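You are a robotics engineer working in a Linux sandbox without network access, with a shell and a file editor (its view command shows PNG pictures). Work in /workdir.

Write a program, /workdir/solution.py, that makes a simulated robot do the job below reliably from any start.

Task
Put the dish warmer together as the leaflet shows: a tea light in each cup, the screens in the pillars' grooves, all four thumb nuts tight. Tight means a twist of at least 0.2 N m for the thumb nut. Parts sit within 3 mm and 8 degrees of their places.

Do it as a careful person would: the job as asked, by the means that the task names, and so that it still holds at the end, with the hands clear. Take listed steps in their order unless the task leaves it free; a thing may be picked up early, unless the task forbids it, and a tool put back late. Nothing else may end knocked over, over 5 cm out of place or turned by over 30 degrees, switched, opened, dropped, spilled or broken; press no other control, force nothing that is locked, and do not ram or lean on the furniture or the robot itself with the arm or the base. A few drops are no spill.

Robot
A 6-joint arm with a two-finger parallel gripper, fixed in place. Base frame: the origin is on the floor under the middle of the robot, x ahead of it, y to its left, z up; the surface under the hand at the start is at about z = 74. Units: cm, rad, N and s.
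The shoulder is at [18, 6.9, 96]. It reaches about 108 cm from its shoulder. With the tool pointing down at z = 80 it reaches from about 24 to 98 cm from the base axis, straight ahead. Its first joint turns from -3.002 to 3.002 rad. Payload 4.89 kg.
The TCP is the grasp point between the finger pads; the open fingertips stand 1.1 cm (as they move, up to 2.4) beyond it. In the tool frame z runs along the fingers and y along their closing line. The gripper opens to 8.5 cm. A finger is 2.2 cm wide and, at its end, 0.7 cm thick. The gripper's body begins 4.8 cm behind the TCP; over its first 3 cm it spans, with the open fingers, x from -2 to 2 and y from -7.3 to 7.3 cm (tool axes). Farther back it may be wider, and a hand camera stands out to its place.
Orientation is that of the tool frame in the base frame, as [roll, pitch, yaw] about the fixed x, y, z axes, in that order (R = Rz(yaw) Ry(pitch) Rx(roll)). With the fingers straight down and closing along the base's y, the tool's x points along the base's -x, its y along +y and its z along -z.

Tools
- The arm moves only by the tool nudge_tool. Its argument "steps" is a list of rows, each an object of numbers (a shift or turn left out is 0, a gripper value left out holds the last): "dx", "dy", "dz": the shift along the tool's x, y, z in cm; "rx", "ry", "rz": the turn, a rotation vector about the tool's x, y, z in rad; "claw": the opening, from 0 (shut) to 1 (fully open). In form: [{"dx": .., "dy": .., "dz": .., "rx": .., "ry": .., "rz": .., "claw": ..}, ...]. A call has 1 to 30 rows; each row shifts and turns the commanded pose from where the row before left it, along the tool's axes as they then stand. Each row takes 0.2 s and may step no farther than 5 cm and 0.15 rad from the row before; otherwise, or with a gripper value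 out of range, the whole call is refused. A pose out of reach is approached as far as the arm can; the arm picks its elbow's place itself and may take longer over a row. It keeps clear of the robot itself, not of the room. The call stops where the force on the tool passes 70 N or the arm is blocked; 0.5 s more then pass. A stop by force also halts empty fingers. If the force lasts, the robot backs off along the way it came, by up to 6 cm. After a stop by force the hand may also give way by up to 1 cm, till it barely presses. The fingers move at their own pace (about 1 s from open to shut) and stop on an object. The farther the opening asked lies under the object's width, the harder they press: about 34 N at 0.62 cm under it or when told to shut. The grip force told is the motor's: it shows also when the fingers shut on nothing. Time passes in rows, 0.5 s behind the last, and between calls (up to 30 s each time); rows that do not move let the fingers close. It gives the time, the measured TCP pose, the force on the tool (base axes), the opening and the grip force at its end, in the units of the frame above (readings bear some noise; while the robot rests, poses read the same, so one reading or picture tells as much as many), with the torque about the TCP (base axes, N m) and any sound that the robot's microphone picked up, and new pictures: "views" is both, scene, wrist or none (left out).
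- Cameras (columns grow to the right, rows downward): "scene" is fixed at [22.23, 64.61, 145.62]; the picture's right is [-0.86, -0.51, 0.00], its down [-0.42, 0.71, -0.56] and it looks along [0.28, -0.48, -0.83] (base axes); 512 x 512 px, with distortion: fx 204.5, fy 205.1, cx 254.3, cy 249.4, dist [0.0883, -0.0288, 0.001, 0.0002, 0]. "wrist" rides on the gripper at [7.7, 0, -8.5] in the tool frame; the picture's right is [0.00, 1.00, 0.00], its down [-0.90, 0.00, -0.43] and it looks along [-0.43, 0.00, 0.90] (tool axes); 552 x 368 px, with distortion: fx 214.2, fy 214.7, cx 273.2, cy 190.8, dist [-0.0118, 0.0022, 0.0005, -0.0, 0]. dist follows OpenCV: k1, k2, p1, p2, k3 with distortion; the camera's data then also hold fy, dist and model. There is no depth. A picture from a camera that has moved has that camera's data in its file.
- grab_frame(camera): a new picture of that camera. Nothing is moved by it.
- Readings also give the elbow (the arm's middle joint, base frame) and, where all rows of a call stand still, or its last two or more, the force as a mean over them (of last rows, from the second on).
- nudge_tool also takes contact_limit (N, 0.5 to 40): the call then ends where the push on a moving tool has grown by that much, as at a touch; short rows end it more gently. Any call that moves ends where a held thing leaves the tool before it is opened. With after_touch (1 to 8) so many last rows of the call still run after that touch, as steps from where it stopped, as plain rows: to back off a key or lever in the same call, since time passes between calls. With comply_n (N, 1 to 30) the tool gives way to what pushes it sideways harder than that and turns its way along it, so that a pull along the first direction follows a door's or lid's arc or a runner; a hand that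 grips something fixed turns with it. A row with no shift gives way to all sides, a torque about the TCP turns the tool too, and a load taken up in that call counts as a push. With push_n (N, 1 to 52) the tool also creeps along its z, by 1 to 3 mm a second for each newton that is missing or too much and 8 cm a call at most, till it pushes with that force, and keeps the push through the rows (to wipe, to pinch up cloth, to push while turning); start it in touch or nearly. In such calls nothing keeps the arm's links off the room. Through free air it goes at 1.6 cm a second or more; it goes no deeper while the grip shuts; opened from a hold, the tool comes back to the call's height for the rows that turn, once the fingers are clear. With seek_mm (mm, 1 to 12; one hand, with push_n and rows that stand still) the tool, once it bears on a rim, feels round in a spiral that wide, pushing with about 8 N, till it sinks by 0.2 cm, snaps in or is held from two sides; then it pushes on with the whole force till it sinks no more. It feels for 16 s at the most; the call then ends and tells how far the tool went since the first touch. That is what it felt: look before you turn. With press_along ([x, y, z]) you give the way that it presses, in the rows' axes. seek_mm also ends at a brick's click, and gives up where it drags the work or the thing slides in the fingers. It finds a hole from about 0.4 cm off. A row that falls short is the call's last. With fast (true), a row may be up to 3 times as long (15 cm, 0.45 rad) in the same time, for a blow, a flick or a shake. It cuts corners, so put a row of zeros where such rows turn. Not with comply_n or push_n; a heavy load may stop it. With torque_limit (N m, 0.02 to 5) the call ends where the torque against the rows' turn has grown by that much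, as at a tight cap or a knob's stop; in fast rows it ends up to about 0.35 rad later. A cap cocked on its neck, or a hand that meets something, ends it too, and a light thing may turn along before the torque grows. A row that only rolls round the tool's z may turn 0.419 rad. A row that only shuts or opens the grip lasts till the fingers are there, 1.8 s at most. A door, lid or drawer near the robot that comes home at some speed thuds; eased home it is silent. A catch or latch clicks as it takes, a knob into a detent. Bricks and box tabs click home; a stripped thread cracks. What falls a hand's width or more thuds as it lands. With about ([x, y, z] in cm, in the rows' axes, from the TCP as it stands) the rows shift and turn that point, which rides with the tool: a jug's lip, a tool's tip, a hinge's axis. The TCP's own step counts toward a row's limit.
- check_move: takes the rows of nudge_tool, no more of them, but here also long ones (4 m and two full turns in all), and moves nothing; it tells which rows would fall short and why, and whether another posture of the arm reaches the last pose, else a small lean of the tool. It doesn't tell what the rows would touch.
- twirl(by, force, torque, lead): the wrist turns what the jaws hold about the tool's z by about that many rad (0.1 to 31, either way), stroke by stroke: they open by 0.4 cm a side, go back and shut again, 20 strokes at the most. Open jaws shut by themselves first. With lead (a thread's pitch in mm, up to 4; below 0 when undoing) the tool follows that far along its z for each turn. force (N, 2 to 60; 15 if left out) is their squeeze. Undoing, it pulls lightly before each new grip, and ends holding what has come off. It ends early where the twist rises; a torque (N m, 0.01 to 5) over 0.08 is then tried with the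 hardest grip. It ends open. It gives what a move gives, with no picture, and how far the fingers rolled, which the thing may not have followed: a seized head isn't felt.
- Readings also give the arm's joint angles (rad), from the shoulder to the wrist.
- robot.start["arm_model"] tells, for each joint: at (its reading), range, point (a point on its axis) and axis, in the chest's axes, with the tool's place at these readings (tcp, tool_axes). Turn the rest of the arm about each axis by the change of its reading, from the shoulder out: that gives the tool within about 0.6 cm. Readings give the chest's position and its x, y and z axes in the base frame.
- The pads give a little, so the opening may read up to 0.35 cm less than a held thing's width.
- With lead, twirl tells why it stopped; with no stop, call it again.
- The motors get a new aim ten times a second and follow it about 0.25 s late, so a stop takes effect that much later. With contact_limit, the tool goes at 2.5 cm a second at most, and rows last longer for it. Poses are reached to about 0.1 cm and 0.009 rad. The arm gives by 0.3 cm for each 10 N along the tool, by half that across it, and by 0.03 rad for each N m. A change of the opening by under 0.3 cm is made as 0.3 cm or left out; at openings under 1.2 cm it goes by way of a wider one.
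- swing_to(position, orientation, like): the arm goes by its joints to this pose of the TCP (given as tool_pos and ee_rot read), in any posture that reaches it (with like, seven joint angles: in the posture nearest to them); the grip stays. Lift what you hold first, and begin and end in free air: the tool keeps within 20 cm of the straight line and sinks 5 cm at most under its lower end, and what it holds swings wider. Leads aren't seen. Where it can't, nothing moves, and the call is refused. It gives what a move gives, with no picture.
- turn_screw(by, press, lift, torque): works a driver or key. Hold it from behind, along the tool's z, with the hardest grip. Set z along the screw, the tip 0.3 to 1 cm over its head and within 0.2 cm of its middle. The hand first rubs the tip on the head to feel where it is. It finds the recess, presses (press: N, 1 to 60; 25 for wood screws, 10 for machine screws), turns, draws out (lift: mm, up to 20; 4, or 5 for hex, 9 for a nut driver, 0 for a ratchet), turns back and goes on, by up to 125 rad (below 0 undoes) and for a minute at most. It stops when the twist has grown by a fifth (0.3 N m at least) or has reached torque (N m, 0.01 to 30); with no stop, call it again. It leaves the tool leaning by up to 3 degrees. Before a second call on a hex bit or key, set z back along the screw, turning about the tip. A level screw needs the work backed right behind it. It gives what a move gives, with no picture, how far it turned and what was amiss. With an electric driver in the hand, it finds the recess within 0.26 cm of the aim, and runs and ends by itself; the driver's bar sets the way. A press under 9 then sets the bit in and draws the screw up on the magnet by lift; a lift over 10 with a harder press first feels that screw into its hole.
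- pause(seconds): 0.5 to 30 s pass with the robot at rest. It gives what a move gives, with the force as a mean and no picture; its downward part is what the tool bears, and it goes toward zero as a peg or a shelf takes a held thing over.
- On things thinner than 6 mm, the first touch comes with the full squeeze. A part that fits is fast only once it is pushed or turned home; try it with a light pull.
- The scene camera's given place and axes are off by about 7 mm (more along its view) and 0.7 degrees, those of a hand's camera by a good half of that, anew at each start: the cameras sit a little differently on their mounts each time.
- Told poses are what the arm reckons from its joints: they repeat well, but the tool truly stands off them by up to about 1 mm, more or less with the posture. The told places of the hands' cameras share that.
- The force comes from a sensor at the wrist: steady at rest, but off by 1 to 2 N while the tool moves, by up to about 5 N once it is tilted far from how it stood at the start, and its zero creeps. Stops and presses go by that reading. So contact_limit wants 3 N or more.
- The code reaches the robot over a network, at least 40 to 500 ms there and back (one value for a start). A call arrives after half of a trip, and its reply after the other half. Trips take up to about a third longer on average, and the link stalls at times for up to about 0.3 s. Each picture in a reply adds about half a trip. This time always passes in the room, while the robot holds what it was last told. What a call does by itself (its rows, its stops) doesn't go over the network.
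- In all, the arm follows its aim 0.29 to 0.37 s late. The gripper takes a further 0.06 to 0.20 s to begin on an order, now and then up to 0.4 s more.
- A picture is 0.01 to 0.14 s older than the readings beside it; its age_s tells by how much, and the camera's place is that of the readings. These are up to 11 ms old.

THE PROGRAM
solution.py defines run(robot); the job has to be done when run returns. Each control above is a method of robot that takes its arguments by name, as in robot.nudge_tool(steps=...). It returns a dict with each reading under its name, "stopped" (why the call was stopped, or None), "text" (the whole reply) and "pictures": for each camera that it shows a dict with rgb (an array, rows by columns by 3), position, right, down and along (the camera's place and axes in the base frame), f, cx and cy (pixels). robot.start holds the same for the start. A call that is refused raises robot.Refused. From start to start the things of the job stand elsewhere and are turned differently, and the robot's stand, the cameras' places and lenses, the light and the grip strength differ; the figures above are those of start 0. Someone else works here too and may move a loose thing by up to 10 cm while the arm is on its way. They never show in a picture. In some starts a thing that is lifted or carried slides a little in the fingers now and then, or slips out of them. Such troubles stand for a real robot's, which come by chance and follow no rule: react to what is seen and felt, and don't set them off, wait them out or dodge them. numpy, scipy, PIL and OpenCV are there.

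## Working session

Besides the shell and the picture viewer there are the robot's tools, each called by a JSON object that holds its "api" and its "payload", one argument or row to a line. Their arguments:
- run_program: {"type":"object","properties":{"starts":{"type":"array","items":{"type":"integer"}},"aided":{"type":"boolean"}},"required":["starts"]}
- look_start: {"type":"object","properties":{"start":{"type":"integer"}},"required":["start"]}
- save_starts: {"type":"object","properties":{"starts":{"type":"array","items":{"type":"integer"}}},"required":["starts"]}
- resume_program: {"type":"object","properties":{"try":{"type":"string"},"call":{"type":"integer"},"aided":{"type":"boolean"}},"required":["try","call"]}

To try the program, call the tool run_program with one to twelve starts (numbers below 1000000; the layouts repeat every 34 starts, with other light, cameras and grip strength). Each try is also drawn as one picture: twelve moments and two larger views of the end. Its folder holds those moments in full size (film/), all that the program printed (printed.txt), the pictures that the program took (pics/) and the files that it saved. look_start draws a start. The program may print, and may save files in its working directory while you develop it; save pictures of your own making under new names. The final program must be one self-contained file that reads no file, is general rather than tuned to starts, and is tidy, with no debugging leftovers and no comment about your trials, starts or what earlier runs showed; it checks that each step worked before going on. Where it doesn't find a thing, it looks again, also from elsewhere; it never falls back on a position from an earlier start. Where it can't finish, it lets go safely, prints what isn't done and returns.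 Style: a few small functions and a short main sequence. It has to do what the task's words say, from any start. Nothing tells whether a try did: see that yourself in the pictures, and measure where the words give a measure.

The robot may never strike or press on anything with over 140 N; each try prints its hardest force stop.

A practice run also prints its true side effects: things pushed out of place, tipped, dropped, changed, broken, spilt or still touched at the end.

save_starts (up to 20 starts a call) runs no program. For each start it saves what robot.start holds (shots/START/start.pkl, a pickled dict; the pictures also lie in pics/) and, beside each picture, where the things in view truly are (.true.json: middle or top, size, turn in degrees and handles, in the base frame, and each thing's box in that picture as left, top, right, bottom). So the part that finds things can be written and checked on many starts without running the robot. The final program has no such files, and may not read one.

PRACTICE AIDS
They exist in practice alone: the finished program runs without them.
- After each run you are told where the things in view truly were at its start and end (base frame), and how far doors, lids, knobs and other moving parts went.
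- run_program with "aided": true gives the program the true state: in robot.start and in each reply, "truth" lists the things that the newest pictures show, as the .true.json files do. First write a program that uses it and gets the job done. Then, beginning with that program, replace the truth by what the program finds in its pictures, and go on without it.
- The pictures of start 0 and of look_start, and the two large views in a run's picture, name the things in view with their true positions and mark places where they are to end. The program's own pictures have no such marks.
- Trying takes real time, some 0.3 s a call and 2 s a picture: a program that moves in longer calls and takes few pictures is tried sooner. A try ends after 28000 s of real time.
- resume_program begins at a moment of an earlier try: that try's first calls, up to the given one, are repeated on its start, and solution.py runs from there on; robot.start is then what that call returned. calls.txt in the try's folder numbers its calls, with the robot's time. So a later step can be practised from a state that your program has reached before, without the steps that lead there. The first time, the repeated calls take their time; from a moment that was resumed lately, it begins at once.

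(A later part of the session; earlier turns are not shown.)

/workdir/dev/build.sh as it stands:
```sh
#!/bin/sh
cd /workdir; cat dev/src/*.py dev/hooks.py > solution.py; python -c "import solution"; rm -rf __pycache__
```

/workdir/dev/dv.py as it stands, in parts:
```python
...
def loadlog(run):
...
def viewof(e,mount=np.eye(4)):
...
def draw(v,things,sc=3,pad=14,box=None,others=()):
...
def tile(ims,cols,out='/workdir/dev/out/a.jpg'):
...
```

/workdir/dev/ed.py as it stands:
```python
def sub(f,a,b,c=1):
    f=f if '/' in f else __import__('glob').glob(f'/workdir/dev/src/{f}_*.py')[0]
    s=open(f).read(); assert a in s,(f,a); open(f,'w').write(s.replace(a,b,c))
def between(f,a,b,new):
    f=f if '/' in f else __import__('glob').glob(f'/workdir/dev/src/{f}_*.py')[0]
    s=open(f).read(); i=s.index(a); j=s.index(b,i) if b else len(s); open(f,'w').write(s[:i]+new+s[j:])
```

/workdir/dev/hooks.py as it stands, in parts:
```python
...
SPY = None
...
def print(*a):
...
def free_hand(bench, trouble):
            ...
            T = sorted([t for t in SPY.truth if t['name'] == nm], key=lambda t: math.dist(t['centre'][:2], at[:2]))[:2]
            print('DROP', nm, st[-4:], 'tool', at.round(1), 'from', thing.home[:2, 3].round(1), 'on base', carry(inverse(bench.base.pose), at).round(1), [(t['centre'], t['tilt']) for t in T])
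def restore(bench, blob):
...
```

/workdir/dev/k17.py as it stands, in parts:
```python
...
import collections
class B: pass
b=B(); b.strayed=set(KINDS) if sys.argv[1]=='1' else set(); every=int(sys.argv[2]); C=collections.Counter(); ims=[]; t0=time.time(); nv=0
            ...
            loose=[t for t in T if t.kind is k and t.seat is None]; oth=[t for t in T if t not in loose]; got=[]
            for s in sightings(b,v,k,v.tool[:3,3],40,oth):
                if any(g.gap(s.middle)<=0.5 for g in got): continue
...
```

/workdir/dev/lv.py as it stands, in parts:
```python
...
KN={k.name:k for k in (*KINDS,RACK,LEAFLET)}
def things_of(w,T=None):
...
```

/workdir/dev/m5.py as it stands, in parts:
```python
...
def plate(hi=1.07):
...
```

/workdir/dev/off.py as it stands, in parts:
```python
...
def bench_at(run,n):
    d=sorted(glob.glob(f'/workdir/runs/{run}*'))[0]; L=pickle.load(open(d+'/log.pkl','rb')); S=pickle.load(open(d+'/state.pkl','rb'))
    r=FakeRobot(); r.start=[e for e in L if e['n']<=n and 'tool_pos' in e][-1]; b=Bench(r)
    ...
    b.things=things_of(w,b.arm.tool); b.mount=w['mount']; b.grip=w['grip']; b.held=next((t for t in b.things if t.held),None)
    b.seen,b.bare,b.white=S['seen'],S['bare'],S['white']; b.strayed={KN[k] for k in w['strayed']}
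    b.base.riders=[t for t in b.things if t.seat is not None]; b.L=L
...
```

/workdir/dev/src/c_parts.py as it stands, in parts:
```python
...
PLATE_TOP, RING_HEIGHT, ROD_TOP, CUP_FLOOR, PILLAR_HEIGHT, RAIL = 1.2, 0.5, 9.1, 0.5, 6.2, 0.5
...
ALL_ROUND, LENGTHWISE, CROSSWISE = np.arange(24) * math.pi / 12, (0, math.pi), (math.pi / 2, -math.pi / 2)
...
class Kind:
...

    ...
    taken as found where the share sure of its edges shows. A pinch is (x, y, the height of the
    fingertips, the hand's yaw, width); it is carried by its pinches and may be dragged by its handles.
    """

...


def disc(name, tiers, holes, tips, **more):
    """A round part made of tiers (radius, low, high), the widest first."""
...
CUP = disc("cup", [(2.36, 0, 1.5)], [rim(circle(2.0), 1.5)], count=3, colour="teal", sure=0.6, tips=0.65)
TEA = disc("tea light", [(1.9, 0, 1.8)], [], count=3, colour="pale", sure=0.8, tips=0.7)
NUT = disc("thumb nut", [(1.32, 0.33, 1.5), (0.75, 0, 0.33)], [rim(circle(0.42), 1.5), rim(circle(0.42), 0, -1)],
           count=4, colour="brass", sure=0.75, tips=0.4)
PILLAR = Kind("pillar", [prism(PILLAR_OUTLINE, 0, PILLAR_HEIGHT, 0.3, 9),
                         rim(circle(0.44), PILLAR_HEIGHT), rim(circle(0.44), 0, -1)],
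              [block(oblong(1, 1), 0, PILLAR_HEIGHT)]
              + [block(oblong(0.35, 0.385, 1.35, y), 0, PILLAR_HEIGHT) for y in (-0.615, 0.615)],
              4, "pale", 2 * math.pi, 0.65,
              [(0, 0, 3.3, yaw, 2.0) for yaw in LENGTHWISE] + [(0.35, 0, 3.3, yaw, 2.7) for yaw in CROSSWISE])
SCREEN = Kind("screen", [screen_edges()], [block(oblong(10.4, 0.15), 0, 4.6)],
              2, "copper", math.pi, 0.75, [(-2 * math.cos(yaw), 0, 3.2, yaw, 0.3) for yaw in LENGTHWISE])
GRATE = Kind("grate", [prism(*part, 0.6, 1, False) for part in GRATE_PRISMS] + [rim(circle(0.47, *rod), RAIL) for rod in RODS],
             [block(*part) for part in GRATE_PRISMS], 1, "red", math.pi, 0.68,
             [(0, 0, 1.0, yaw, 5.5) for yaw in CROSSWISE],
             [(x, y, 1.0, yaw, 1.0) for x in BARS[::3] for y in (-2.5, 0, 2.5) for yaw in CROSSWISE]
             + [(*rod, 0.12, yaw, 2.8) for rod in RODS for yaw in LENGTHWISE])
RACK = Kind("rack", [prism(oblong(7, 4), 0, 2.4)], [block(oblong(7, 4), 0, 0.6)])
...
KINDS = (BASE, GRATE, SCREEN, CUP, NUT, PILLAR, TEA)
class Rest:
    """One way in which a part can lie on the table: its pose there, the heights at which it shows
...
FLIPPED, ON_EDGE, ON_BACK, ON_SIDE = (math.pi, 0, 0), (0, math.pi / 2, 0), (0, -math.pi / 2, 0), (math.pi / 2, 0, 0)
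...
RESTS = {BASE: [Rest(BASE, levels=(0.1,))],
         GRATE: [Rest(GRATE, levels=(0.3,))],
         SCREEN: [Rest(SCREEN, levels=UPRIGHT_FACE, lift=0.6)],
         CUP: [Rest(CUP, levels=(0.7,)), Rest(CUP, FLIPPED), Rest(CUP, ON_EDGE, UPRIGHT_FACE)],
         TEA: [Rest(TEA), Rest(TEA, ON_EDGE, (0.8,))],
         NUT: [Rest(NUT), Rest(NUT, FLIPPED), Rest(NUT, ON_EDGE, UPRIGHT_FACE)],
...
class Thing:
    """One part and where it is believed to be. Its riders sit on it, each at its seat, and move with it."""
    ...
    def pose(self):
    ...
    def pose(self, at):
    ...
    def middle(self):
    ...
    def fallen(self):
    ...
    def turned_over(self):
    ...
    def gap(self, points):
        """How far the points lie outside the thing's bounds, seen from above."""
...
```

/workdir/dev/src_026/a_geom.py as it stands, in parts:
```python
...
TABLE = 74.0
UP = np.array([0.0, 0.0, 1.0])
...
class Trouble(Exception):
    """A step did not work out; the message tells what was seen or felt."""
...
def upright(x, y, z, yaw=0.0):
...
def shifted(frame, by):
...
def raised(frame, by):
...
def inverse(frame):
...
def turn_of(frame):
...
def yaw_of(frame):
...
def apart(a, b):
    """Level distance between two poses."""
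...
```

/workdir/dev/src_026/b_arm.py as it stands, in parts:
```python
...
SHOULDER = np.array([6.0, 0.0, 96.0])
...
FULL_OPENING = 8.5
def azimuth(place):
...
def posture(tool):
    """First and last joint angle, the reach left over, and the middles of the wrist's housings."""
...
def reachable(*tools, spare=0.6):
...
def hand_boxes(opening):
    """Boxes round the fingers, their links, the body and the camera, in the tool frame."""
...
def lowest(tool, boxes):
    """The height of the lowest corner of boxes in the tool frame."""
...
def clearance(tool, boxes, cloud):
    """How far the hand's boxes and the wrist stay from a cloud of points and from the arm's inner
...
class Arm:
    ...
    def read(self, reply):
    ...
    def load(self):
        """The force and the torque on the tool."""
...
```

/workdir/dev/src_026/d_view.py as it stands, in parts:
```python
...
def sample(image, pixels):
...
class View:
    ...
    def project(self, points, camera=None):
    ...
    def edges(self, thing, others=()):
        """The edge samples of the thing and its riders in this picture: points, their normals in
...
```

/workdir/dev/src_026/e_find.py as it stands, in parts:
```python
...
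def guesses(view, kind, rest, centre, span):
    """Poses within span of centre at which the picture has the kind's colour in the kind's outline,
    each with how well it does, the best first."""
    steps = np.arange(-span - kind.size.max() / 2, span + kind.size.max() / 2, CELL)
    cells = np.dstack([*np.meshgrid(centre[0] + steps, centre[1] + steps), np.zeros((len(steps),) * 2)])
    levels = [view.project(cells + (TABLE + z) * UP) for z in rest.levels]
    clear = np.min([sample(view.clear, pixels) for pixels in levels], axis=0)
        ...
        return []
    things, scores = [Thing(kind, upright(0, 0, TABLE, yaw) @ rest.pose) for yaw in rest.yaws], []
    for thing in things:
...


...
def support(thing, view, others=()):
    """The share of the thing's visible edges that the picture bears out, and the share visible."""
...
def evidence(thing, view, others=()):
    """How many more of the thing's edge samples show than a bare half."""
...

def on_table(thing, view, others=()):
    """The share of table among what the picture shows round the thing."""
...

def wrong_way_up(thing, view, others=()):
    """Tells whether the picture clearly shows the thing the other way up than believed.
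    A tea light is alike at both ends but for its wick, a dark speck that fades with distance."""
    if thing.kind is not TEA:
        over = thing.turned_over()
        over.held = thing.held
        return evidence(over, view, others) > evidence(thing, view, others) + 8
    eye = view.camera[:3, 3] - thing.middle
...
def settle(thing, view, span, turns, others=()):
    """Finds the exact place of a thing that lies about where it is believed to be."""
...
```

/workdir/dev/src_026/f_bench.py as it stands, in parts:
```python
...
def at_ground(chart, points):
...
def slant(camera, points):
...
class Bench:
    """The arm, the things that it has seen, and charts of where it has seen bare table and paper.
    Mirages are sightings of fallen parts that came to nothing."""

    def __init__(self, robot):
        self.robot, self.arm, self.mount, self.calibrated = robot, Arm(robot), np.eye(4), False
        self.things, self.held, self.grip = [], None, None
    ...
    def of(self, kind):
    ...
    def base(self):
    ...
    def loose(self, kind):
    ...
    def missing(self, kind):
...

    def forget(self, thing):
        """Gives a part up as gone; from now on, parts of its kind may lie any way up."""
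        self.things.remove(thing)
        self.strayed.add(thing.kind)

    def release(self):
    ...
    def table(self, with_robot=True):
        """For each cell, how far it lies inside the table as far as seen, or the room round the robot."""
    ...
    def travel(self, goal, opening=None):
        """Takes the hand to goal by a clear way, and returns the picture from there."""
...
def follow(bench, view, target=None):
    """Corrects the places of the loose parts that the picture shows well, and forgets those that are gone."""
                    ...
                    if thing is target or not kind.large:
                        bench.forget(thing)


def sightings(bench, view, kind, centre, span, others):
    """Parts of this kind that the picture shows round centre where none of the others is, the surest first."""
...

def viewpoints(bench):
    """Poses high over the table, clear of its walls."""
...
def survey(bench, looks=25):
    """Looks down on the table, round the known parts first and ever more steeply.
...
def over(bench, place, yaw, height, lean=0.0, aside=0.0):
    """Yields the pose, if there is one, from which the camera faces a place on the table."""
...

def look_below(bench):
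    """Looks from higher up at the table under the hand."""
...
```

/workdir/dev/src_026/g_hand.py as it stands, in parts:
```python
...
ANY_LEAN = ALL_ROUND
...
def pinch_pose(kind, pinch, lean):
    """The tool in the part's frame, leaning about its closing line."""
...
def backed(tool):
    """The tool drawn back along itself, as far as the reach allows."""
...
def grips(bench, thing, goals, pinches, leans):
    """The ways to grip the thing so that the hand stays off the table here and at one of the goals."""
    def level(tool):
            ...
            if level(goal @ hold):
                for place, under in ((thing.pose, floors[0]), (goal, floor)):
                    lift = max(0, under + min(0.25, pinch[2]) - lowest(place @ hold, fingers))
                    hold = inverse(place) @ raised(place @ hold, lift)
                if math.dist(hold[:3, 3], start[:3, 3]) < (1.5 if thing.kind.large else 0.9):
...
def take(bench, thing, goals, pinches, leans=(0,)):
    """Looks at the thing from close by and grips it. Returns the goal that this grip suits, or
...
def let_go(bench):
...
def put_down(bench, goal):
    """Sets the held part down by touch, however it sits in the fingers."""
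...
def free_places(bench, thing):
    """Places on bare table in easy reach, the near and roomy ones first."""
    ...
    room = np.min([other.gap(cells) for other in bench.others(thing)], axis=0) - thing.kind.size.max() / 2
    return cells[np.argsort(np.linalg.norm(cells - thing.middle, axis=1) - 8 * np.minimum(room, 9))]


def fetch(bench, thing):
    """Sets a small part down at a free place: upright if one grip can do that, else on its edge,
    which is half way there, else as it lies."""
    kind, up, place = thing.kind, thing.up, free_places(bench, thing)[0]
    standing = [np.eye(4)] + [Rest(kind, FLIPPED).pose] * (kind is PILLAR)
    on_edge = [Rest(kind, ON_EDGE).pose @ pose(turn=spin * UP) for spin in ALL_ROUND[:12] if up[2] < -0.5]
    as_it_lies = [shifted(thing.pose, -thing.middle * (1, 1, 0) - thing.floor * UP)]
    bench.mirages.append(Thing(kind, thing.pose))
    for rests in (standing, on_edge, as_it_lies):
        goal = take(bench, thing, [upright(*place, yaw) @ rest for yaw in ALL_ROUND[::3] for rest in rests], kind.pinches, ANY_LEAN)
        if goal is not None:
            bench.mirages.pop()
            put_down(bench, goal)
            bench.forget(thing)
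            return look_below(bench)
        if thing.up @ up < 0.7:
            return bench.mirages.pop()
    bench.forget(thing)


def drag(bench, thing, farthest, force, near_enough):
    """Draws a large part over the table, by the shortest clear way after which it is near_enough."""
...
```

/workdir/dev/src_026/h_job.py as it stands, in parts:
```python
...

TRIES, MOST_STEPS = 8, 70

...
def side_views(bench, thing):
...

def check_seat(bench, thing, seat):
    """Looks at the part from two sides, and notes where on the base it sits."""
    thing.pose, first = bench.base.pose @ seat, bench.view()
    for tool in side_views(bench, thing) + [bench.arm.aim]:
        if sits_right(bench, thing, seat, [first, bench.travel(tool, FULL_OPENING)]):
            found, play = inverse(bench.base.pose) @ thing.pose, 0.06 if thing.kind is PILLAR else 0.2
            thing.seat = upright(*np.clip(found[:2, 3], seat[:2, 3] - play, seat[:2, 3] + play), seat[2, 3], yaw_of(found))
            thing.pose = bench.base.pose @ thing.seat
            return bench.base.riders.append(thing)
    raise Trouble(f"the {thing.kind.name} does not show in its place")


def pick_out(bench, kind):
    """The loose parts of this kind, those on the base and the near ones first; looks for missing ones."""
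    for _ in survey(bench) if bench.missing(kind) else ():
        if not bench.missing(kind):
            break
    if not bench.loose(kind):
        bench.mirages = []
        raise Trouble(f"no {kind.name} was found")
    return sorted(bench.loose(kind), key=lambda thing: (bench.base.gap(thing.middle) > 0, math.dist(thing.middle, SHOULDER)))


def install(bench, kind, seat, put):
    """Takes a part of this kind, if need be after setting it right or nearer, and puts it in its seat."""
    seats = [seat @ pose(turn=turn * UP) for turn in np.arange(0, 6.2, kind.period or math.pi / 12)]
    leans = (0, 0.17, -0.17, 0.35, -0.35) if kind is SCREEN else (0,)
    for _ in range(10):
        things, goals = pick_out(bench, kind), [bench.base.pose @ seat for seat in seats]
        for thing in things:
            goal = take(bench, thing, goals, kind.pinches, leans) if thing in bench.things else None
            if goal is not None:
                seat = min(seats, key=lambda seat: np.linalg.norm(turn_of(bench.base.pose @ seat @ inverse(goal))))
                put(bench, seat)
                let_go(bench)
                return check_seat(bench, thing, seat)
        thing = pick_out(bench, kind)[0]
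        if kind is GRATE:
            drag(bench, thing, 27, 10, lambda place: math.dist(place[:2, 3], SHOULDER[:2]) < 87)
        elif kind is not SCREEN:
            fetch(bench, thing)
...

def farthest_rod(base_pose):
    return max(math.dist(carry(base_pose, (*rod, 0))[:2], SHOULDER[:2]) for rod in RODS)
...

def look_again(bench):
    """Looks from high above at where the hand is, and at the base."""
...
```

```bash
cd /workdir; cat > dev/k24.py <<'E'
exec(open('/workdir/dev/off.py').read())
b=bench_at('026_start10',537)
for t in b.things:
    if t.seat is None: print(t.kind.name,t.middle.round(1),round(yaw_of(t.pose),2),t.pose[:3,2].round(2))
t=[t for t in b.loose(NUT) if t.middle[1]>10][0]
place=free_places(b,t)[0]; print(place)
G=list(grips(b,t,[upright(*place,y) for y in ALL_ROUND[::3]],NUT.pinches,ANY_LEAN)); print(len(G))
cloud=b.cloud(t)
for h,g,w in G[:20]:
    print(h[:3,2].round(2),g[:3,2].round(2),[round(clearance(x,hand_boxes(4.3),cloud),1) for x in (h,raised(h,3),backed(h),g,raised(g,3),backed(g))],np.round(posture(h)[:3],2))
for pinch in NUT.pinches:
  for lean in ANY_LEAN:
    s=t.pose@pinch_pose(NUT,pinch,lean)
    if s[2,2]<-0.5 and abs(s[2,1])<0.2: print(round(pinch[3],2),round(lean,2),s[:3,2].round(2),reachable(s),np.round(posture(s)[:3],2),posture(s)[3][:,2].round(0))
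E
python dev/k24.py
```

```text
base [60.7 25.6 78.6] 1.4 [0. 0. 1.]
leaflet [99.  30.7 87.5] -0.02 [0. 0. 1.]
rack [64.  46.5 75.2] -3.14 [ 0. -0.  1.]
thumb nut [62.5 -9.4 75.3] -2.5 [-0.8 -0.6  0. ]
thumb nut [42.6 21.5 75.3] -0.78 [ 0.71 -0.7   0.  ]
[42. 22. 74.]
24
[-0.5   0.5  -0.71] [ 0.71  0.   -0.71] [np.float64(0.0), np.float64(0.0), np.float64(0.0), -1.0, -1.0, -1.0] [-0.11  0.51 40.39]
[-0.5   0.5  -0.71] [ 0.5   0.5  -0.71] [np.float64(0.0), np.float64(0.0), np.float64(0.0), -1.0, -1.0, -1.0] [-0.11  0.51 40.39]
[-0.5   0.5  -0.71] [-0.    0.71 -0.71] [np.float64(0.0), np.float64(0.0), np.float64(0.0), 0.1, 0.2, 0.4] [-0.11  0.51 40.39]
[-0.5   0.5  -0.71] [-0.5   0.5  -0.71] [np.float64(0.0), np.float64(0.0), np.float64(0.0), np.float64(0.0), np.float64(0.0), np.float64(0.0)] [-0.11  0.51 40.39]
[-0.5   0.5  -0.71] [-0.71  0.   -0.71] [np.float64(0.0), np.float64(0.0), np.float64(0.0), -1.0, -1.0, -1.0] [-0.11  0.51 40.39]
[-0.5   0.5  -0.71] [-0.5  -0.5  -0.71] [np.float64(0.0), np.float64(0.0), np.float64(0.0), np.float64(0.0), np.float64(0.0), np.float64(0.0)] [-0.11  0.51 40.39]
[-0.5   0.5  -0.71] [-0.   -0.71 -0.71] [np.float64(0.0), np.float64(0.0), np.float64(0.0), np.float64(3.0), np.float64(3.0), np.float64(3.0)] [-0.11  0.51 40.39]
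[-0.5   0.5  -0.71] [ 0.5  -0.5  -0.71] [np.float64(0.0), np.float64(0.0), np.float64(0.0), 2.1, 2.0, 2.5] [-0.11  0.51 40.39]
[-0.35  0.35 -0.87] [ 0.87 -0.   -0.5 ] [np.float64(0.0), np.float64(0.0), np.float64(0.6), -1.0, -1.0, -1.0] [-0.04 -2.47 44.54]
[-0.35  0.35 -0.87] [ 0.61  0.61 -0.5 ] [np.float64(0.0), np.float64(0.0), np.float64(0.6), -1.0, -1.0, -1.0] [-0.04 -2.47 44.54]
[-0.35  0.35 -0.87] [ 0.    0.87 -0.5 ] [np.float64(0.0), np.float64(0.0), np.float64(0.6), 0.5, 0.5, 1.0] [-0.04 -2.47 44.54]
[-0.35  0.35 -0.87] [-0.61  0.61 -0.5 ] [np.float64(0.0), np.float64(0.0), np.float64(0.6), np.float64(0.0), np.float64(0.0), np.float64(0.0)] [-0.04 -2.47 44.54]
[-0.35  0.35 -0.87] [-0.87  0.   -0.5 ] [np.float64(0.0), np.float64(0.0), np.float64(0.6), np.float64(-2.2), np.float64(0.0), np.float64(0.0)] [-0.04 -2.47 44.54]
[-0.35  0.35 -0.87] [-0.61 -0.61 -0.5 ] [np.float64(0.0), np.float64(0.0), np.float64(0.6), np.float64(-1.9), np.float64(0.0), np.float64(0.0)] [-0.04 -2.47 44.54]
[-0.35  0.35 -0.87] [-0.   -0.87 -0.5 ] [np.float64(0.0), np.float64(0.0), np.float64(0.6), np.float64(3.0), np.float64(3.0), np.float64(3.0)] [-0.04 -2.47 44.54]
[-0.35  0.35 -0.87] [ 0.61 -0.61 -0.5 ] [np.float64(0.0), np.float64(0.0), np.float64(0.6), 2.7, 2.5, np.float64(3.0)] [-0.04 -2.47 44.54]
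[-0.5   0.5  -0.71] [ 0.71  0.   -0.71] [np.float64(0.0), np.float64(0.0), np.float64(0.0), -1.0, -1.0, -1.0] [-0.11 -2.63 40.39]
[-0.5   0.5  -0.71] [ 0.5   0.5  -0.71] [np.float64(0.0), np.float64(0.0), np.float64(0.0), -1.0, -1.0, -1.0] [-0.11 -2.63 40.39]
[-0.5   0.5  -0.71] [ 0.    0.71 -0.71] [np.float64(0.0), np.float64(0.0), np.float64(0.0), 0.1, 0.2, 0.4] [-0.11 -2.63 40.39]
[-0.5   0.5  -0.71] [-0.5   0.5  -0.71] [np.float64(0.0), np.float64(0.0), np.float64(0.0), np.float64(0.0), np.float64(0.0), np.float64(0.0)] [-0.11 -2.63 40.39]
0.0 0.79 [-0.5   0.5  -0.71] True [-0.1   0.52 40.77] [ 93. 100. 100.]
0.0 1.05 [-0.35  0.35 -0.87] True [-0.03  0.69 44.94] [ 98. 101. 101.]
0.0 1.31 [-0.18  0.18 -0.97] True [ 0.08  0.84 48.45] [100. 102. 102.]
0.0 1.57 [-0. -0. -1.] True [ 0.21  0.99 51.04] [101. 101. 101.]
0.0 1.83 [ 0.18 -0.18 -0.97] True [ 0.36  1.13 52.51] [100.  99.  99.]
0.0 2.09 [ 0.35 -0.35 -0.87] True [ 0.51  1.25 52.74] [98. 96. 96.]
0.0 2.36 [ 0.5  -0.5  -0.71] True [ 0.65  1.37 51.81] [93. 92. 92.]
3.14 3.93 [ 0.5  -0.5  -0.71] True [ 0.65 -1.77 51.81] [93. 92. 92.]
3.14 4.19 [ 0.35 -0.35 -0.87] True [ 0.51 -1.89 52.74] [98. 96. 96.]
3.14 4.45 [ 0.18 -0.18 -0.97] True [ 0.36 -2.01 52.51] [100.  99.  99.]
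3.14 4.71 [ 0. -0. -1.] True [ 0.21 -2.15 51.04] [101. 101. 101.]
3.14 4.97 [-0.18  0.18 -0.97] True [ 0.08 -2.3  48.45] [100. 102. 102.]
3.14 5.24 [-0.35  0.35 -0.87] True [-0.03 -2.46 44.94] [ 98. 101. 101.]
3.14 5.5 [-0.5   0.5  -0.71] True [-0.1  -2.62 40.77] [ 93. 100. 100.]
3.14 5.76 [-0.61  0.61 -0.5 ] True [-0.15 -2.79 36.2 ] [88. 96. 96.]
```

```bash
cd /workdir; python - <<'E'
import sys; sys.path.insert(0,'dev')
from ed import *
# guesses at the height of centre
sub('e','''    """Poses within span of centre at which the picture has the kind's colour in the kind's outline,
    each with how well it does, the best first."""''','''    """Poses within span of centre, and resting at its height, at which the picture has the kind's
    colour in the kind's outline, each with how well it does, the best first."""''')
sub('e','cells + (TABLE + z) * UP','cells + (centre[2] + z) * UP')
sub('e','upright(0, 0, TABLE, yaw) @ rest.pose','upright(0, 0, centre[2], yaw) @ rest.pose')
sub('e','''def on_table(''','''def coloured(thing, view, others=()):
    """The share of the kind's colour just inside the thing's visible edges."""
    points = view.edges(thing, others)[0]
    if len(points) < 8:
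        return 0.0
    inward = thing.middle - points
    points = points + 0.25 * inward / np.linalg.norm(inward, axis=1, keepdims=True)
    return sample(view.masks[thing.kind.colour], view.project(points)).mean()


def on_table(''')
sub('e','''    A tea light is alike at both ends but for its wick, a dark speck that fades with distance."""
    if thing.kind is not TEA:''','''    A tea light is alike at both ends but for its wick, a dark speck that fades with distance.
    The hub of a nut on its edge is lost in the shade."""
    if thing.kind is NUT and abs(thing.up[2]) < 0.5:
        return False
    if thing.kind is not TEA:''')
between('f','def sightings(','def viewpoints(','''def borne_out(thing, likeness, view, others, strayed):
    """Tells whether enough of a guessed part's edges show, and unless it is on the base, table round it."""
    kind, lenient = thing.kind, strayed and not thing.fallen
    score, shown = support(thing, view, others)
    around = on_table(thing, view, others) if thing.floor < TABLE + 1 else 1
    return ((score > thing.sure - 0.1 * lenient or kind.large and likeness > 0.68) and shown > 0.65
            and around > (0.1 if kind is SCREEN else 0.3 if lenient else 0.5))


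def sightings(bench, view, kind, centre, span, others):
    """Parts of this kind that the picture shows round centre, which is on the table or on the base,
    where none of the others is; the surest first."""
    strayed, found = kind in bench.strayed and [other.kind for other in others].count(kind) < kind.count, []
    on_base, faintest = centre[2] > TABLE + 1, 0.62 if kind.colour == "pale" else 0.42
    for rest in RESTS[kind][:None if strayed else 1]:
        taken = [other for other in others if (other.kind.colour == kind.colour if on_base else other.kind in KINDS)]
        for guess, likeness in guesses(view, kind, rest, centre, span):
            thing = Thing(kind, guess)
            if (slant(view.camera, thing.middle) > 1.2 or any(other.gap(thing.middle) < 0.8 for other in taken)
                    or on_base and bench.base.gap(thing.middle) > 0
                    or thing.fallen and (likeness < faintest or at_ground(bench.table(False), thing.middle) < 0.5)):
                continue
            taken += [thing] * kind.large
            settle(thing, view, 1.5 if kind.large else 1.0, rest.turns, others)
            found += [thing] * bool(borne_out(thing, likeness, view, others, strayed))
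    return sorted(found, key=lambda thing: -evidence(thing, view, others))


def identify(bench, view, target):
    """Sees from close by how a part lies that may have fallen."""
    others, floor = bench.others(target), TABLE if bench.base.gap(target.middle) > 0 else target.floor
    for thing in sightings(bench, view, target.kind, (*target.middle[:2], floor), 2, others)[:1]:
        if target.gap(thing.middle) < 2:
            agrees = thing.pose[:3, 2] @ target.pose[:3, 2] > -0.5
            target.pose = (thing if agrees else thing.turned_over()).pose
    if wrong_way_up(target, view, others):
        target.pose = target.turned_over().pose


def notice(bench, view, target=None):
    """Brings what is known of the table up to date with a picture."""
    if target and target.kind in bench.strayed and not target.kind.large:
        identify(bench, view, target)
    follow(bench, view, target)
    for kind in KINDS:
        if bench.missing(kind) or not kind.large:
            span = 40 if bench.missing(kind) else 10
            bench.add(sightings(bench, view, kind, (*view.tool[:2, 3], TABLE), span, bench.things))
    screens = bench.loose(SCREEN)
    if len(screens) == 2 and apart(screens[0].pose, screens[1].pose) < 6:
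        rack = upright(*(screens[0].middle + screens[1].middle)[:2] / 2, TABLE, yaw_of(screens[0].pose))
        bench.things = bench.others(*bench.of(RACK)) + [Thing(RACK, rack)]


''')
sub('f','''    def forget(self, thing):
        """Gives a part up as gone; from now on, parts of its kind may lie any way up."""
        self.things.remove(thing)
        self.strayed.add(thing.kind)
''','''    def add(self, things):
        for thing in things:
            known = self.of(thing.kind) + [other for other in self.mirages if other.fallen == thing.fallen]
            if all(other.gap(thing.middle) > 0.5 for other in known):
                self.things.append(thing)

    def forget(self, thing, mirage=False):
        """Gives a part up as gone; from now on, parts of its kind may lie any way up."""
        self.things.remove(thing)
        self.strayed.add(thing.kind)
        self.mirages += [thing] * mirage
''')
sub('f','Mirages are sightings of fallen parts that came to nothing.','Mirages are sightings that came to nothing.')
sub('f','''                        bench.forget(thing)
''','''                        bench.forget(thing, mirage=thing is target)
''')
sub('g','''                for place, under in ((thing.pose, floors[0]), (goal, floor)):
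                    lift = max(0, under + min(0.25, pinch[2]) - lowest(place @ hold, fingers))
''','''                for place, limit in ((thing.pose, floors[0] + min(0.18, pinch[2])), (goal, floor - 0.25)):
                    lift = max(0, limit - lowest(place @ hold, fingers))
''')
sub('g','''    """The ways to grip the thing so that the hand stays off the table here and at one of the goals."""''','''    """The ways to grip the thing so that the hand stays off the table here, and at one of the goals
    meets it only just before the thing does."""''')
sub('g','8 * np.minimum(room, 9)','8 * np.minimum(room, 20)')
between('g','def fetch(','def drag(','''def fetch(bench, thing):
    """Sets a small part down at a free place: upright if one grip can do that, else on its edge,
    which is half way there, else as it lies but turned."""
    kind, up, place = thing.kind, thing.up, free_places(bench, thing)[0]
    standing = [np.eye(4)] + [Rest(kind, FLIPPED).pose] * (kind is PILLAR)
    on_edge = [Rest(kind, ON_EDGE).pose @ pose(turn=spin * UP) for spin in ALL_ROUND[:12] if up[2] < -0.5]
    as_it_lies = [shifted(thing.pose, -thing.middle * (1, 1, 0) - thing.floor * UP)]
    for rests, yaws in ((standing, ALL_ROUND[::3]), (on_edge, ALL_ROUND[::3]), (as_it_lies, ALL_ROUND[5:13:2])):
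        goals = [upright(*place, yaw) @ rest for yaw in yaws for rest in rests]
        goal = take(bench, thing, goals, [*kind.pinches, *kind.handles], ANY_LEAN)
        if goal is not None:
            put_down(bench, goal)
            return look_below(bench)
        if thing.up @ up < 0.7:
            return
    bench.forget(thing, mirage=True)


''')
sub('c','''TEA = disc("tea light", [(1.9, 0, 1.8)], [], count=3, colour="pale", sure=0.8, tips=0.7)''','''TEA = disc("tea light", [(1.9, 0, 1.8)], [], count=3, colour="pale", sure=0.8, tips=0.7,
           handles=[(0, 0, 1.25, yaw, 3.8) for yaw in ALL_ROUND[::2]])''')
sub('c','it is carried by its pinches and may be dragged by its handles.','it is put in place by its pinches, and may be shifted by its handles too.')
between('h','def check_seat(','def farthest_rod(','''def check_seat(bench, thing, seat):
    """Looks at the part from two sides. If it is in its seat, notes how it sits there and tells so."""
    thing.pose, first = bench.base.pose @ seat, bench.view()
    for tool in side_views(bench, thing) + [bench.arm.aim]:
        if sits_right(bench, thing, seat, [first, bench.travel(tool, FULL_OPENING)]):
            found, play = inverse(bench.base.pose) @ thing.pose, 0.06 if thing.kind is PILLAR else 0.2
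            thing.seat = upright(*np.clip(found[:2, 3], seat[:2, 3] - play, seat[:2, 3] + play), seat[2, 3], yaw_of(found))
            thing.pose = bench.base.pose @ thing.seat
            bench.base.riders.append(thing)
            return True
    thing.pose = bench.base.pose @ seat
    bench.strayed.add(thing.kind)
    return False


def search_base(bench, kind, seat):
    """Looks for a missing part at its seat and on the plate. Tells whether it has fallen into its seat."""
    for turn in (0, 1.5, -1.5):
        thing = Thing(kind, bench.base.pose @ seat)
        for tool in over(bench, (thing.middle + bench.base.middle) / 2, azimuth(thing.middle) + turn, 22):
            view = bench.travel(tool, FULL_OPENING)
            if coloured(thing, view, bench.things) > 0.4:
                bench.things.append(thing)
                return kind is not NUT and check_seat(bench, thing, seat)
            if not kind.large:
                bench.add(sightings(bench, view, kind, raised(bench.base.pose, PLATE_TOP)[:3, 3], 14, bench.things))
            if not bench.missing(kind):
                return False
    return False


def pick_out(bench, kind):
    """The loose parts of this kind, those on the base and the near ones first; looks for missing ones."""
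    for _ in survey(bench) if bench.missing(kind) else ():
        if not bench.missing(kind):
            break
    if not bench.loose(kind):
        bench.mirages = []
        raise Trouble(f"no {kind.name} was found")
    return sorted(bench.loose(kind), key=lambda thing: (bench.base.gap(thing.middle) > 0, math.dist(thing.middle, SHOULDER)))


def take_one(bench, kind, goals):
    """Takes a part of this kind, if need be after setting it right or nearer. Returns the goal that the grip suits."""
    leans = (0, 0.17, -0.17, 0.35, -0.35) if kind is SCREEN else (0,)
    for _ in range(10):
        things = pick_out(bench, kind)
        for thing in things[:1 if bench.base.gap(things[0].middle) == 0 else None]:
            goal = take(bench, thing, goals, kind.pinches, leans) if thing in bench.things else None
            if goal is not None:
                return goal
        thing = pick_out(bench, kind)[0]
        if kind is GRATE:
            drag(bench, thing, 27, 10, lambda place: math.dist(place[:2, 3], SHOULDER[:2]) < 87)
        elif kind is not SCREEN:
            fetch(bench, thing)
    raise Trouble(f"the {kind.name} cannot be gripped")


def install(bench, kind, seat, put):
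    if bench.missing(kind) and search_base(bench, kind, seat):
        return
    seats = [seat @ pose(turn=turn * UP) for turn in np.arange(0, 6.2, kind.period or math.pi / 12)]
    goal, thing = take_one(bench, kind, [bench.base.pose @ seat for seat in seats]), bench.held
    seat = min(seats, key=lambda seat: np.linalg.norm(turn_of(bench.base.pose @ seat @ inverse(goal))))
    put(bench, seat)
    let_go(bench)
    if not check_seat(bench, thing, seat):
        raise Trouble(f"the {kind.name} does not show in its place")


''')
sub('h','TRIES, MOST_STEPS = 8, 70','TRIES, MOST_STEPS = 10, 70')
E
cat > dev/k25.py <<'E'
# coloured() at filled and empty seats, and sightings on the plate, in views of the base with an empty hand
exec(open('/workdir/dev/off.py').read())
import collections
R=collections.defaultdict(list); ims=[]; nv=0
for run in sys.argv[1:]:
    L=loadlog(run); P=[e for e in L if 'png' in e]; S=pickle.load(open(sorted(glob.glob(f'/workdir/runs/{run}*'))[0]+'/state.pkl','rb'))
    fin=[(KN[n],s) for n,p,s,h in S['things'] if s is not None]; b=bench_at(run,100)
    for e,nx in zip(P,P[1:]):
        if 'world' not in e or not {'check_seat','look_again','calibrate'}&set(e['stack']) or 'look_below' in e['stack']: continue
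        w=nx['world']; v=viewof(e,S['mount']); T=things_of(w,v.tool); b.things=T; b.held=None
        if 'calibrate' in e['stack']: b.base.pose=[p for n,p,s,h in next(x for x in P if 'install' in x['stack'])['world']['things'] if n=='base'][0]
        b.base.riders=[t for t in T if t.seat is not None]; nv+=1; b.strayed=set(KINDS)
        nxt=True
        for k,s in sorted(fin,key=lambda a:[CUP,TEA,PILLAR,SCREEN,GRATE,NUT].index(a[0])):
            t=Thing(k,b.base.pose@s); m=[o for o in T if o.kind is k and math.dist(o.middle,t.middle)<1]; oth=[o for o in T if o not in m]
            if not m and nxt is True: nxt=k
            if slant(v.camera,t.middle)<0.9 and v.edges(t,oth)[2]>0.3 and (k is nxt or nxt is True and k is NUT): R[k.name,bool(m)].append(coloured(t,v,oth))
            elif slant(v.camera,t.middle)<0.9 and v.edges(t,oth)[2]>0.3 and m and len(b.base.riders)<={CUP:3,TEA:6,PILLAR:10,SCREEN:12,GRATE:13,NUT:17}[k]: R[k.name,True].append(coloured(t,v,oth))
        if nxt is not True and not nxt.large:
            oth=[o for o in T if o.seat is not None or o.kind is not nxt]
            for s in sightings(b,v,nxt,raised(b.base.pose,PLATE_TOP)[:3,3],14,oth):
                R['FP',nxt.name].append(support(s,v,oth)[0]); c=cv2.resize(draw(v,[s],sc=3),(190,190)); cv2.putText(c,f"{run[9:]}:{e['n']} {nxt.name[:3]} {R['FP',nxt.name][-1]:.2f}",(2,12),0,0.4,(0,0,255),1); ims.append(c)
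print(nv)
for k in sorted(R,key=str): print(k,len(R[k]),np.percentile(R[k],[0,10,50,90,100]).round(2))
if ims: tile(ims[:40],8)
E
timeout 570 python dev/k25.py 022_start2 022_start7 022_start8 022_start10 022_start11 022_start12
```

```text
Traceback (most recent call last):
  File "/workdir/dev/k25.py", line 7, in <module>
    fin=[(KN[n],s) for n,p,s,h in S['things'] if s is not None]; b=bench_at(run,100)
                                                                   ~~~~~~~~^^^^^^^^^
  File "<string>", line 10, in bench_at
KeyError: 'strayed'
```

```bash
cd /workdir; sed -i "s/w\['strayed'\]/w.get('strayed',[])/" dev/off.py; timeout 570 python dev/k25.py 022_start2 022_start7 022_start8 022_start10 022_start11 022_start12 2>&1 | tail -30
```

```text
165
('cup', False) 197 [0. 0. 0. 0. 0.]
('cup', True) 39 [0.97 1.   1.   1.   1.  ]
('grate', False) 5 [0. 0. 0. 0. 0.]
('grate', True) 5 [0.6  0.61 0.62 0.69 0.71]
('pillar', False) 19 [0.   0.   0.04 0.06 0.08]
('pillar', True) 55 [0.06 0.14 0.34 0.54 0.61]
('screen', False) 12 [0. 0. 0. 0. 0.]
('screen', True) 16 [0.52 0.6  0.96 1.   1.  ]
('tea light', False) 36 [0.   0.   0.   0.   0.31]
('tea light', True) 36 [0.98 1.   1.   1.   1.  ]
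('thumb nut', False) 26 [0.   0.   0.   0.03 0.14]
('thumb nut', True) 19 [0.78 0.81 0.9  0.96 0.99]
```

```bash
cd /workdir; python - <<'E'
import sys; sys.path.insert(0,'dev')
from ed import *
sub('e','''    """The share of the kind's colour just inside the thing's visible edges."""
    points = view.edges(thing, others)[0]
''','''    """The share of the kind's colour just inside the visible edges of the thing's top."""
    points = view.edges(thing, others)[0]
    points = points[points[:, 2] > thing.points[:, 2].max() - 0.1]
''')
sub('e','inward = thing.middle - points','inward = (thing.middle - points) * (1, 1, 0)')
E
sed -i 's/if nxt is not True and not nxt.large:/if 0:/' dev/k25.py; timeout 570 python dev/k25.py 022_start2 022_start7 022_start8 022_start10 022_start11 022_start12 022_start0 022_start5 2>&1 | tail -30
```

```text
234
('cup', False) 266 [0. 0. 0. 0. 0.]
('cup', True) 54 [0.97 1.   1.   1.   1.  ]
('grate', False) 6 [0. 0. 0. 0. 0.]
('grate', True) 6 [0.75 0.75 0.77 0.79 0.8 ]
('pillar', False) 31 [0.   0.   0.08 0.12 0.19]
('pillar', True) 88 [0.   0.37 0.64 0.82 1.  ]
('screen', False) 14 [0. 0. 0. 0. 0.]
('screen', True) 19 [0.19 0.44 0.95 0.99 1.  ]
('tea light', False) 50 [0.  0.  0.  0.  0.3]
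('tea light', True) 49 [1. 1. 1. 1. 1.]
('thumb nut', False) 27 [0.   0.   0.   0.05 0.16]
('thumb nut', True) 28 [0.   0.06 0.65 0.74 0.84]
```

```bash
cd /workdir; sed -i 's/^class B: pass/exec(open("\/workdir\/dev\/off.py").read())/; s/^b=B(); b.strayed=set(KINDS) if sys.argv\[1\]==.1. else set();/STR=set(KINDS) if sys.argv[1]=="1" else set();/; s/^    P=\[e for e in loadlog(run) if .png. in e\]/    P=[e for e in loadlog(run) if "png" in e]; b=bench_at(run,100); b.strayed=STR/' dev/k17.py; timeout 570 python dev/k17.py 1 5 022_start2 022_start7 022_start8 022_start10 022_start11 022_start12 2>&1 | tail -32
```

```text
91 1.2268436086046828
('cup', 'miss', 'near') 13
('pillar', 'miss', 'far') 2
('pillar', 'miss', 'near') 11
('tea light', 'miss', 'far') 1
('tea light', 'miss', 'near') 6
('thumb nut', 'miss', 'far') 15
('thumb nut', 'miss', 'near') 24
```

```bash
cd /workdir; python - <<'E'
import sys; sys.path.insert(0,'dev')
from ed import *
between('e','def coloured(','def on_table(','''def coloured(thing, view, others=()):
    """The share of the kind's colour just inside the thing's visible edges, or just inside those of its top."""
    points = view.edges(thing, others)[0]
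    top = points[:, 2] > thing.points[:, 2].max() - 0.1
    if top.sum() < 8:
        return 0.0
    inward = (thing.middle - points) * (1, 1, 0)
    pixels = view.project(points + 0.25 * inward / np.linalg.norm(inward, axis=1, keepdims=True))
    shares = sample(view.masks[thing.kind.colour], pixels)
    return max(shares.mean(), shares[top].mean())


''')
E
sed -i 's/sightings(b,v,k,v.tool\[:3,3\],40,oth)/sightings(b,v,k,(*v.tool[:2,3],TABLE),40,oth)/' dev/k17.py
(timeout 570 python dev/k25.py 022_start2 022_start7 022_start8 022_start10 022_start11 022_start12 022_start0 022_start5 2>&1 | tail -30 > dev/out/k25.txt &) ; timeout 570 python dev/k17.py 1 5 022_start2 022_start7 022_start8 022_start10 022_start11 022_start12 2>&1 | tail -32; cat dev/out/k25.txt
```

```text
91 1.5314201968056815
('cup', 'flip', 'far') 1
('cup', 'ok', 'near') 13
('pillar', 'FP', 'far') 1
('pillar', 'miss', 'near') 1
('pillar', 'ok', 'far') 3
('pillar', 'ok', 'near') 15
('tea light', 'miss', 'near') 1
('tea light', 'ok', 'far') 2
('tea light', 'ok', 'near') 5
('thumb nut', 'FP', 'far') 10
('thumb nut', 'ok', 'far') 24
('thumb nut', 'ok', 'near') 31
cup [0.62 0.64 0.8  0.97]
pillar [0.63 0.73 0.86 0.92]
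thumb nut [0.88 0.91 0.97 1.  ]
tea light [0.9  0.9  0.94 0.97]
234
('cup', False) 266 [0. 0. 0. 0. 0.]
('cup', True) 54 [0.97 1.   1.   1.   1.  ]
('grate', False) 6 [0. 0. 0. 0. 0.]
('grate', True) 6 [0.75 0.75 0.77 0.79 0.8 ]
('pillar', False) 31 [0.   0.   0.08 0.12 0.19]
('pillar', True) 88 [0.   0.37 0.64 0.82 1.  ]
('screen', False) 14 [0. 0. 0. 0. 0.]
('screen', True) 19 [0.19 0.44 0.95 0.99 1.  ]
('tea light', False) 50 [0.   0.   0.   0.   0.31]
('tea light', True) 49 [1. 1. 1. 1. 1.]
('thumb nut', False) 27 [0.   0.   0.   0.05 0.16]
('thumb nut', True) 28 [0.   0.06 0.69 0.77 0.86]
```

View /workdir/dev/out/a.jpg

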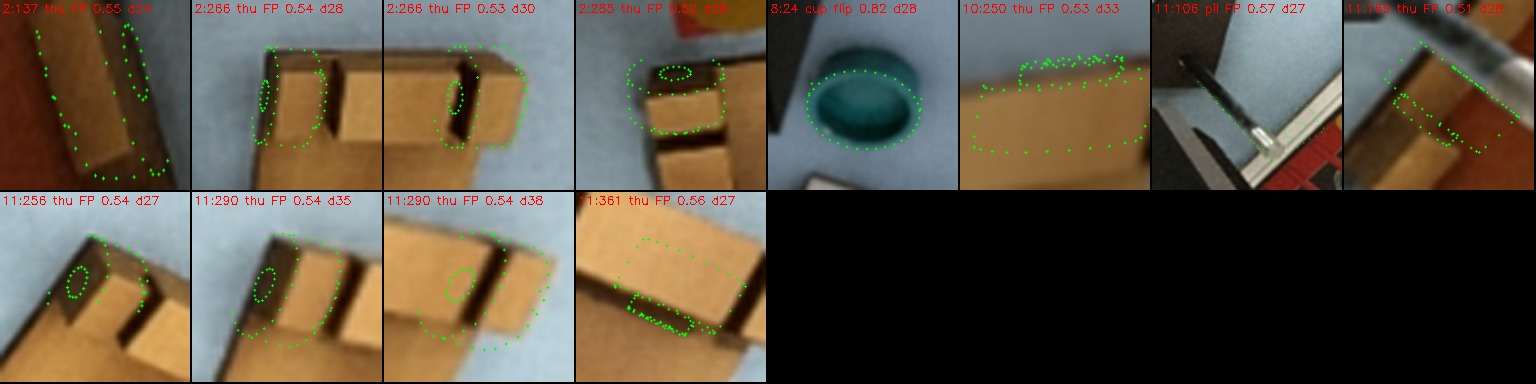

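```bash
cd /workdir; python - <<'E'
import sys; sys.path.insert(0,'dev')
from ed import *
sub('f','''            if (slant(view.camera, thing.middle) > 1.2 or any(other.gap(thing.middle) < 0.8 for other in taken)
                    or on_base and bench.base.gap(thing.middle) > 0
''','''            if (slant(view.camera, thing.middle) > 1.2 or on_base and bench.base.gap(thing.middle) > 0
                    or any(other.gap(thing.middle) < 0.8 for other in taken + bench.of(RACK) * thing.fallen)
''')
E
cat > dev/chaos.py <<'E'

# ---- development only: parts are dropped on purpose, to exercise the recovery
CHAOS = {'thumb nut': 0.8}
LATE = {'cup': 0.7, 'tea light': 0.7, 'pillar': 0.4, 'screen': 0.5, 'grate': 0.5, 'thumb nut': 0.3}
SEED = 0
_rng = None; _dropped = set()
_bring = bring
def bring(bench, seat, entry):
    global _rng
    if _rng is None: _rng = np.random.default_rng(int(abs(bench.base.middle[0]) * 100) + SEED)
    key = (bench.held.kind.name, len(bench.base.riders)); arm = bench.arm
    if key not in _dropped and _rng.random() < CHAOS.get(key[0], 0):
        _dropped.add(key); yaw = yaw_and_lean(arm.aim)[0]
        arm.move(raised(arm.aim, 3), step=1.5)
        for _ in range(20):
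            tilt = _rng.uniform(-1, 1) * (0.25 if bench.held.kind.large else 0.7)
            t = hand_pose(arm.aim[:3, 3] + _rng.uniform(5, 9) * UP, yaw, tilt * heading(yaw))
            if clearance(t, bench.boxes(arm.opening), bench.cloud()) > 0.5: break
        arm.move(t); arm.fingers(arm.opening + 0.8)
        raise Trouble('the held thing left the tool (test)')
    goal = _bring(bench, seat, entry)
    if key not in _dropped and _rng.random() < LATE.get(key[0], 0):
        _dropped.add(key)
        if key[0] in ('cup', 'tea light') and _rng.random() < 0.6: arm.move(shifted(arm.aim, (*_rng.uniform(-2, 2, 2), _rng.uniform(0, 5))))
        arm.fingers(arm.opening + 0.8)
        raise Trouble('the held thing left the tool (late test)')
    _dropped.add(key)
    return goal
_put_down = put_down
def put_down(bench, goal):
    k = bench.held.kind; _put_down(bench, goal)
    nm = {'cup': 'candle cup', 'pillar': 'grooved pillar', 'screen': 'wind screen', 'grate': 'top grate'}.get(k.name, k.name)
    T = sorted([t for t in SPY.truth if t['name'] == nm], key=lambda t: math.dist(t['centre'][:2], goal[:2, 3]))[:1]
    print('put down', k.name, carry(goal, k.middle).round(1), 'tilt', round(math.degrees(math.acos(np.clip(goal[2, 2], -1, 1)))), [(t['centre'], t['tilt']) for t in T])
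E
sed -i "s/\[(t\['centre'\], t\['tilt'\]) for t in T\])/[(t['centre'], t['tilt']) for t in T[:1]])/; s/st\[-4:\], 'tool'/st[-1], 'tool'/" dev/hooks.py
dev/build.sh; cat dev/chaos.py >> solution.py; python -c "import solution"; rm -rf __pycache__
```

```text
(no output)
```

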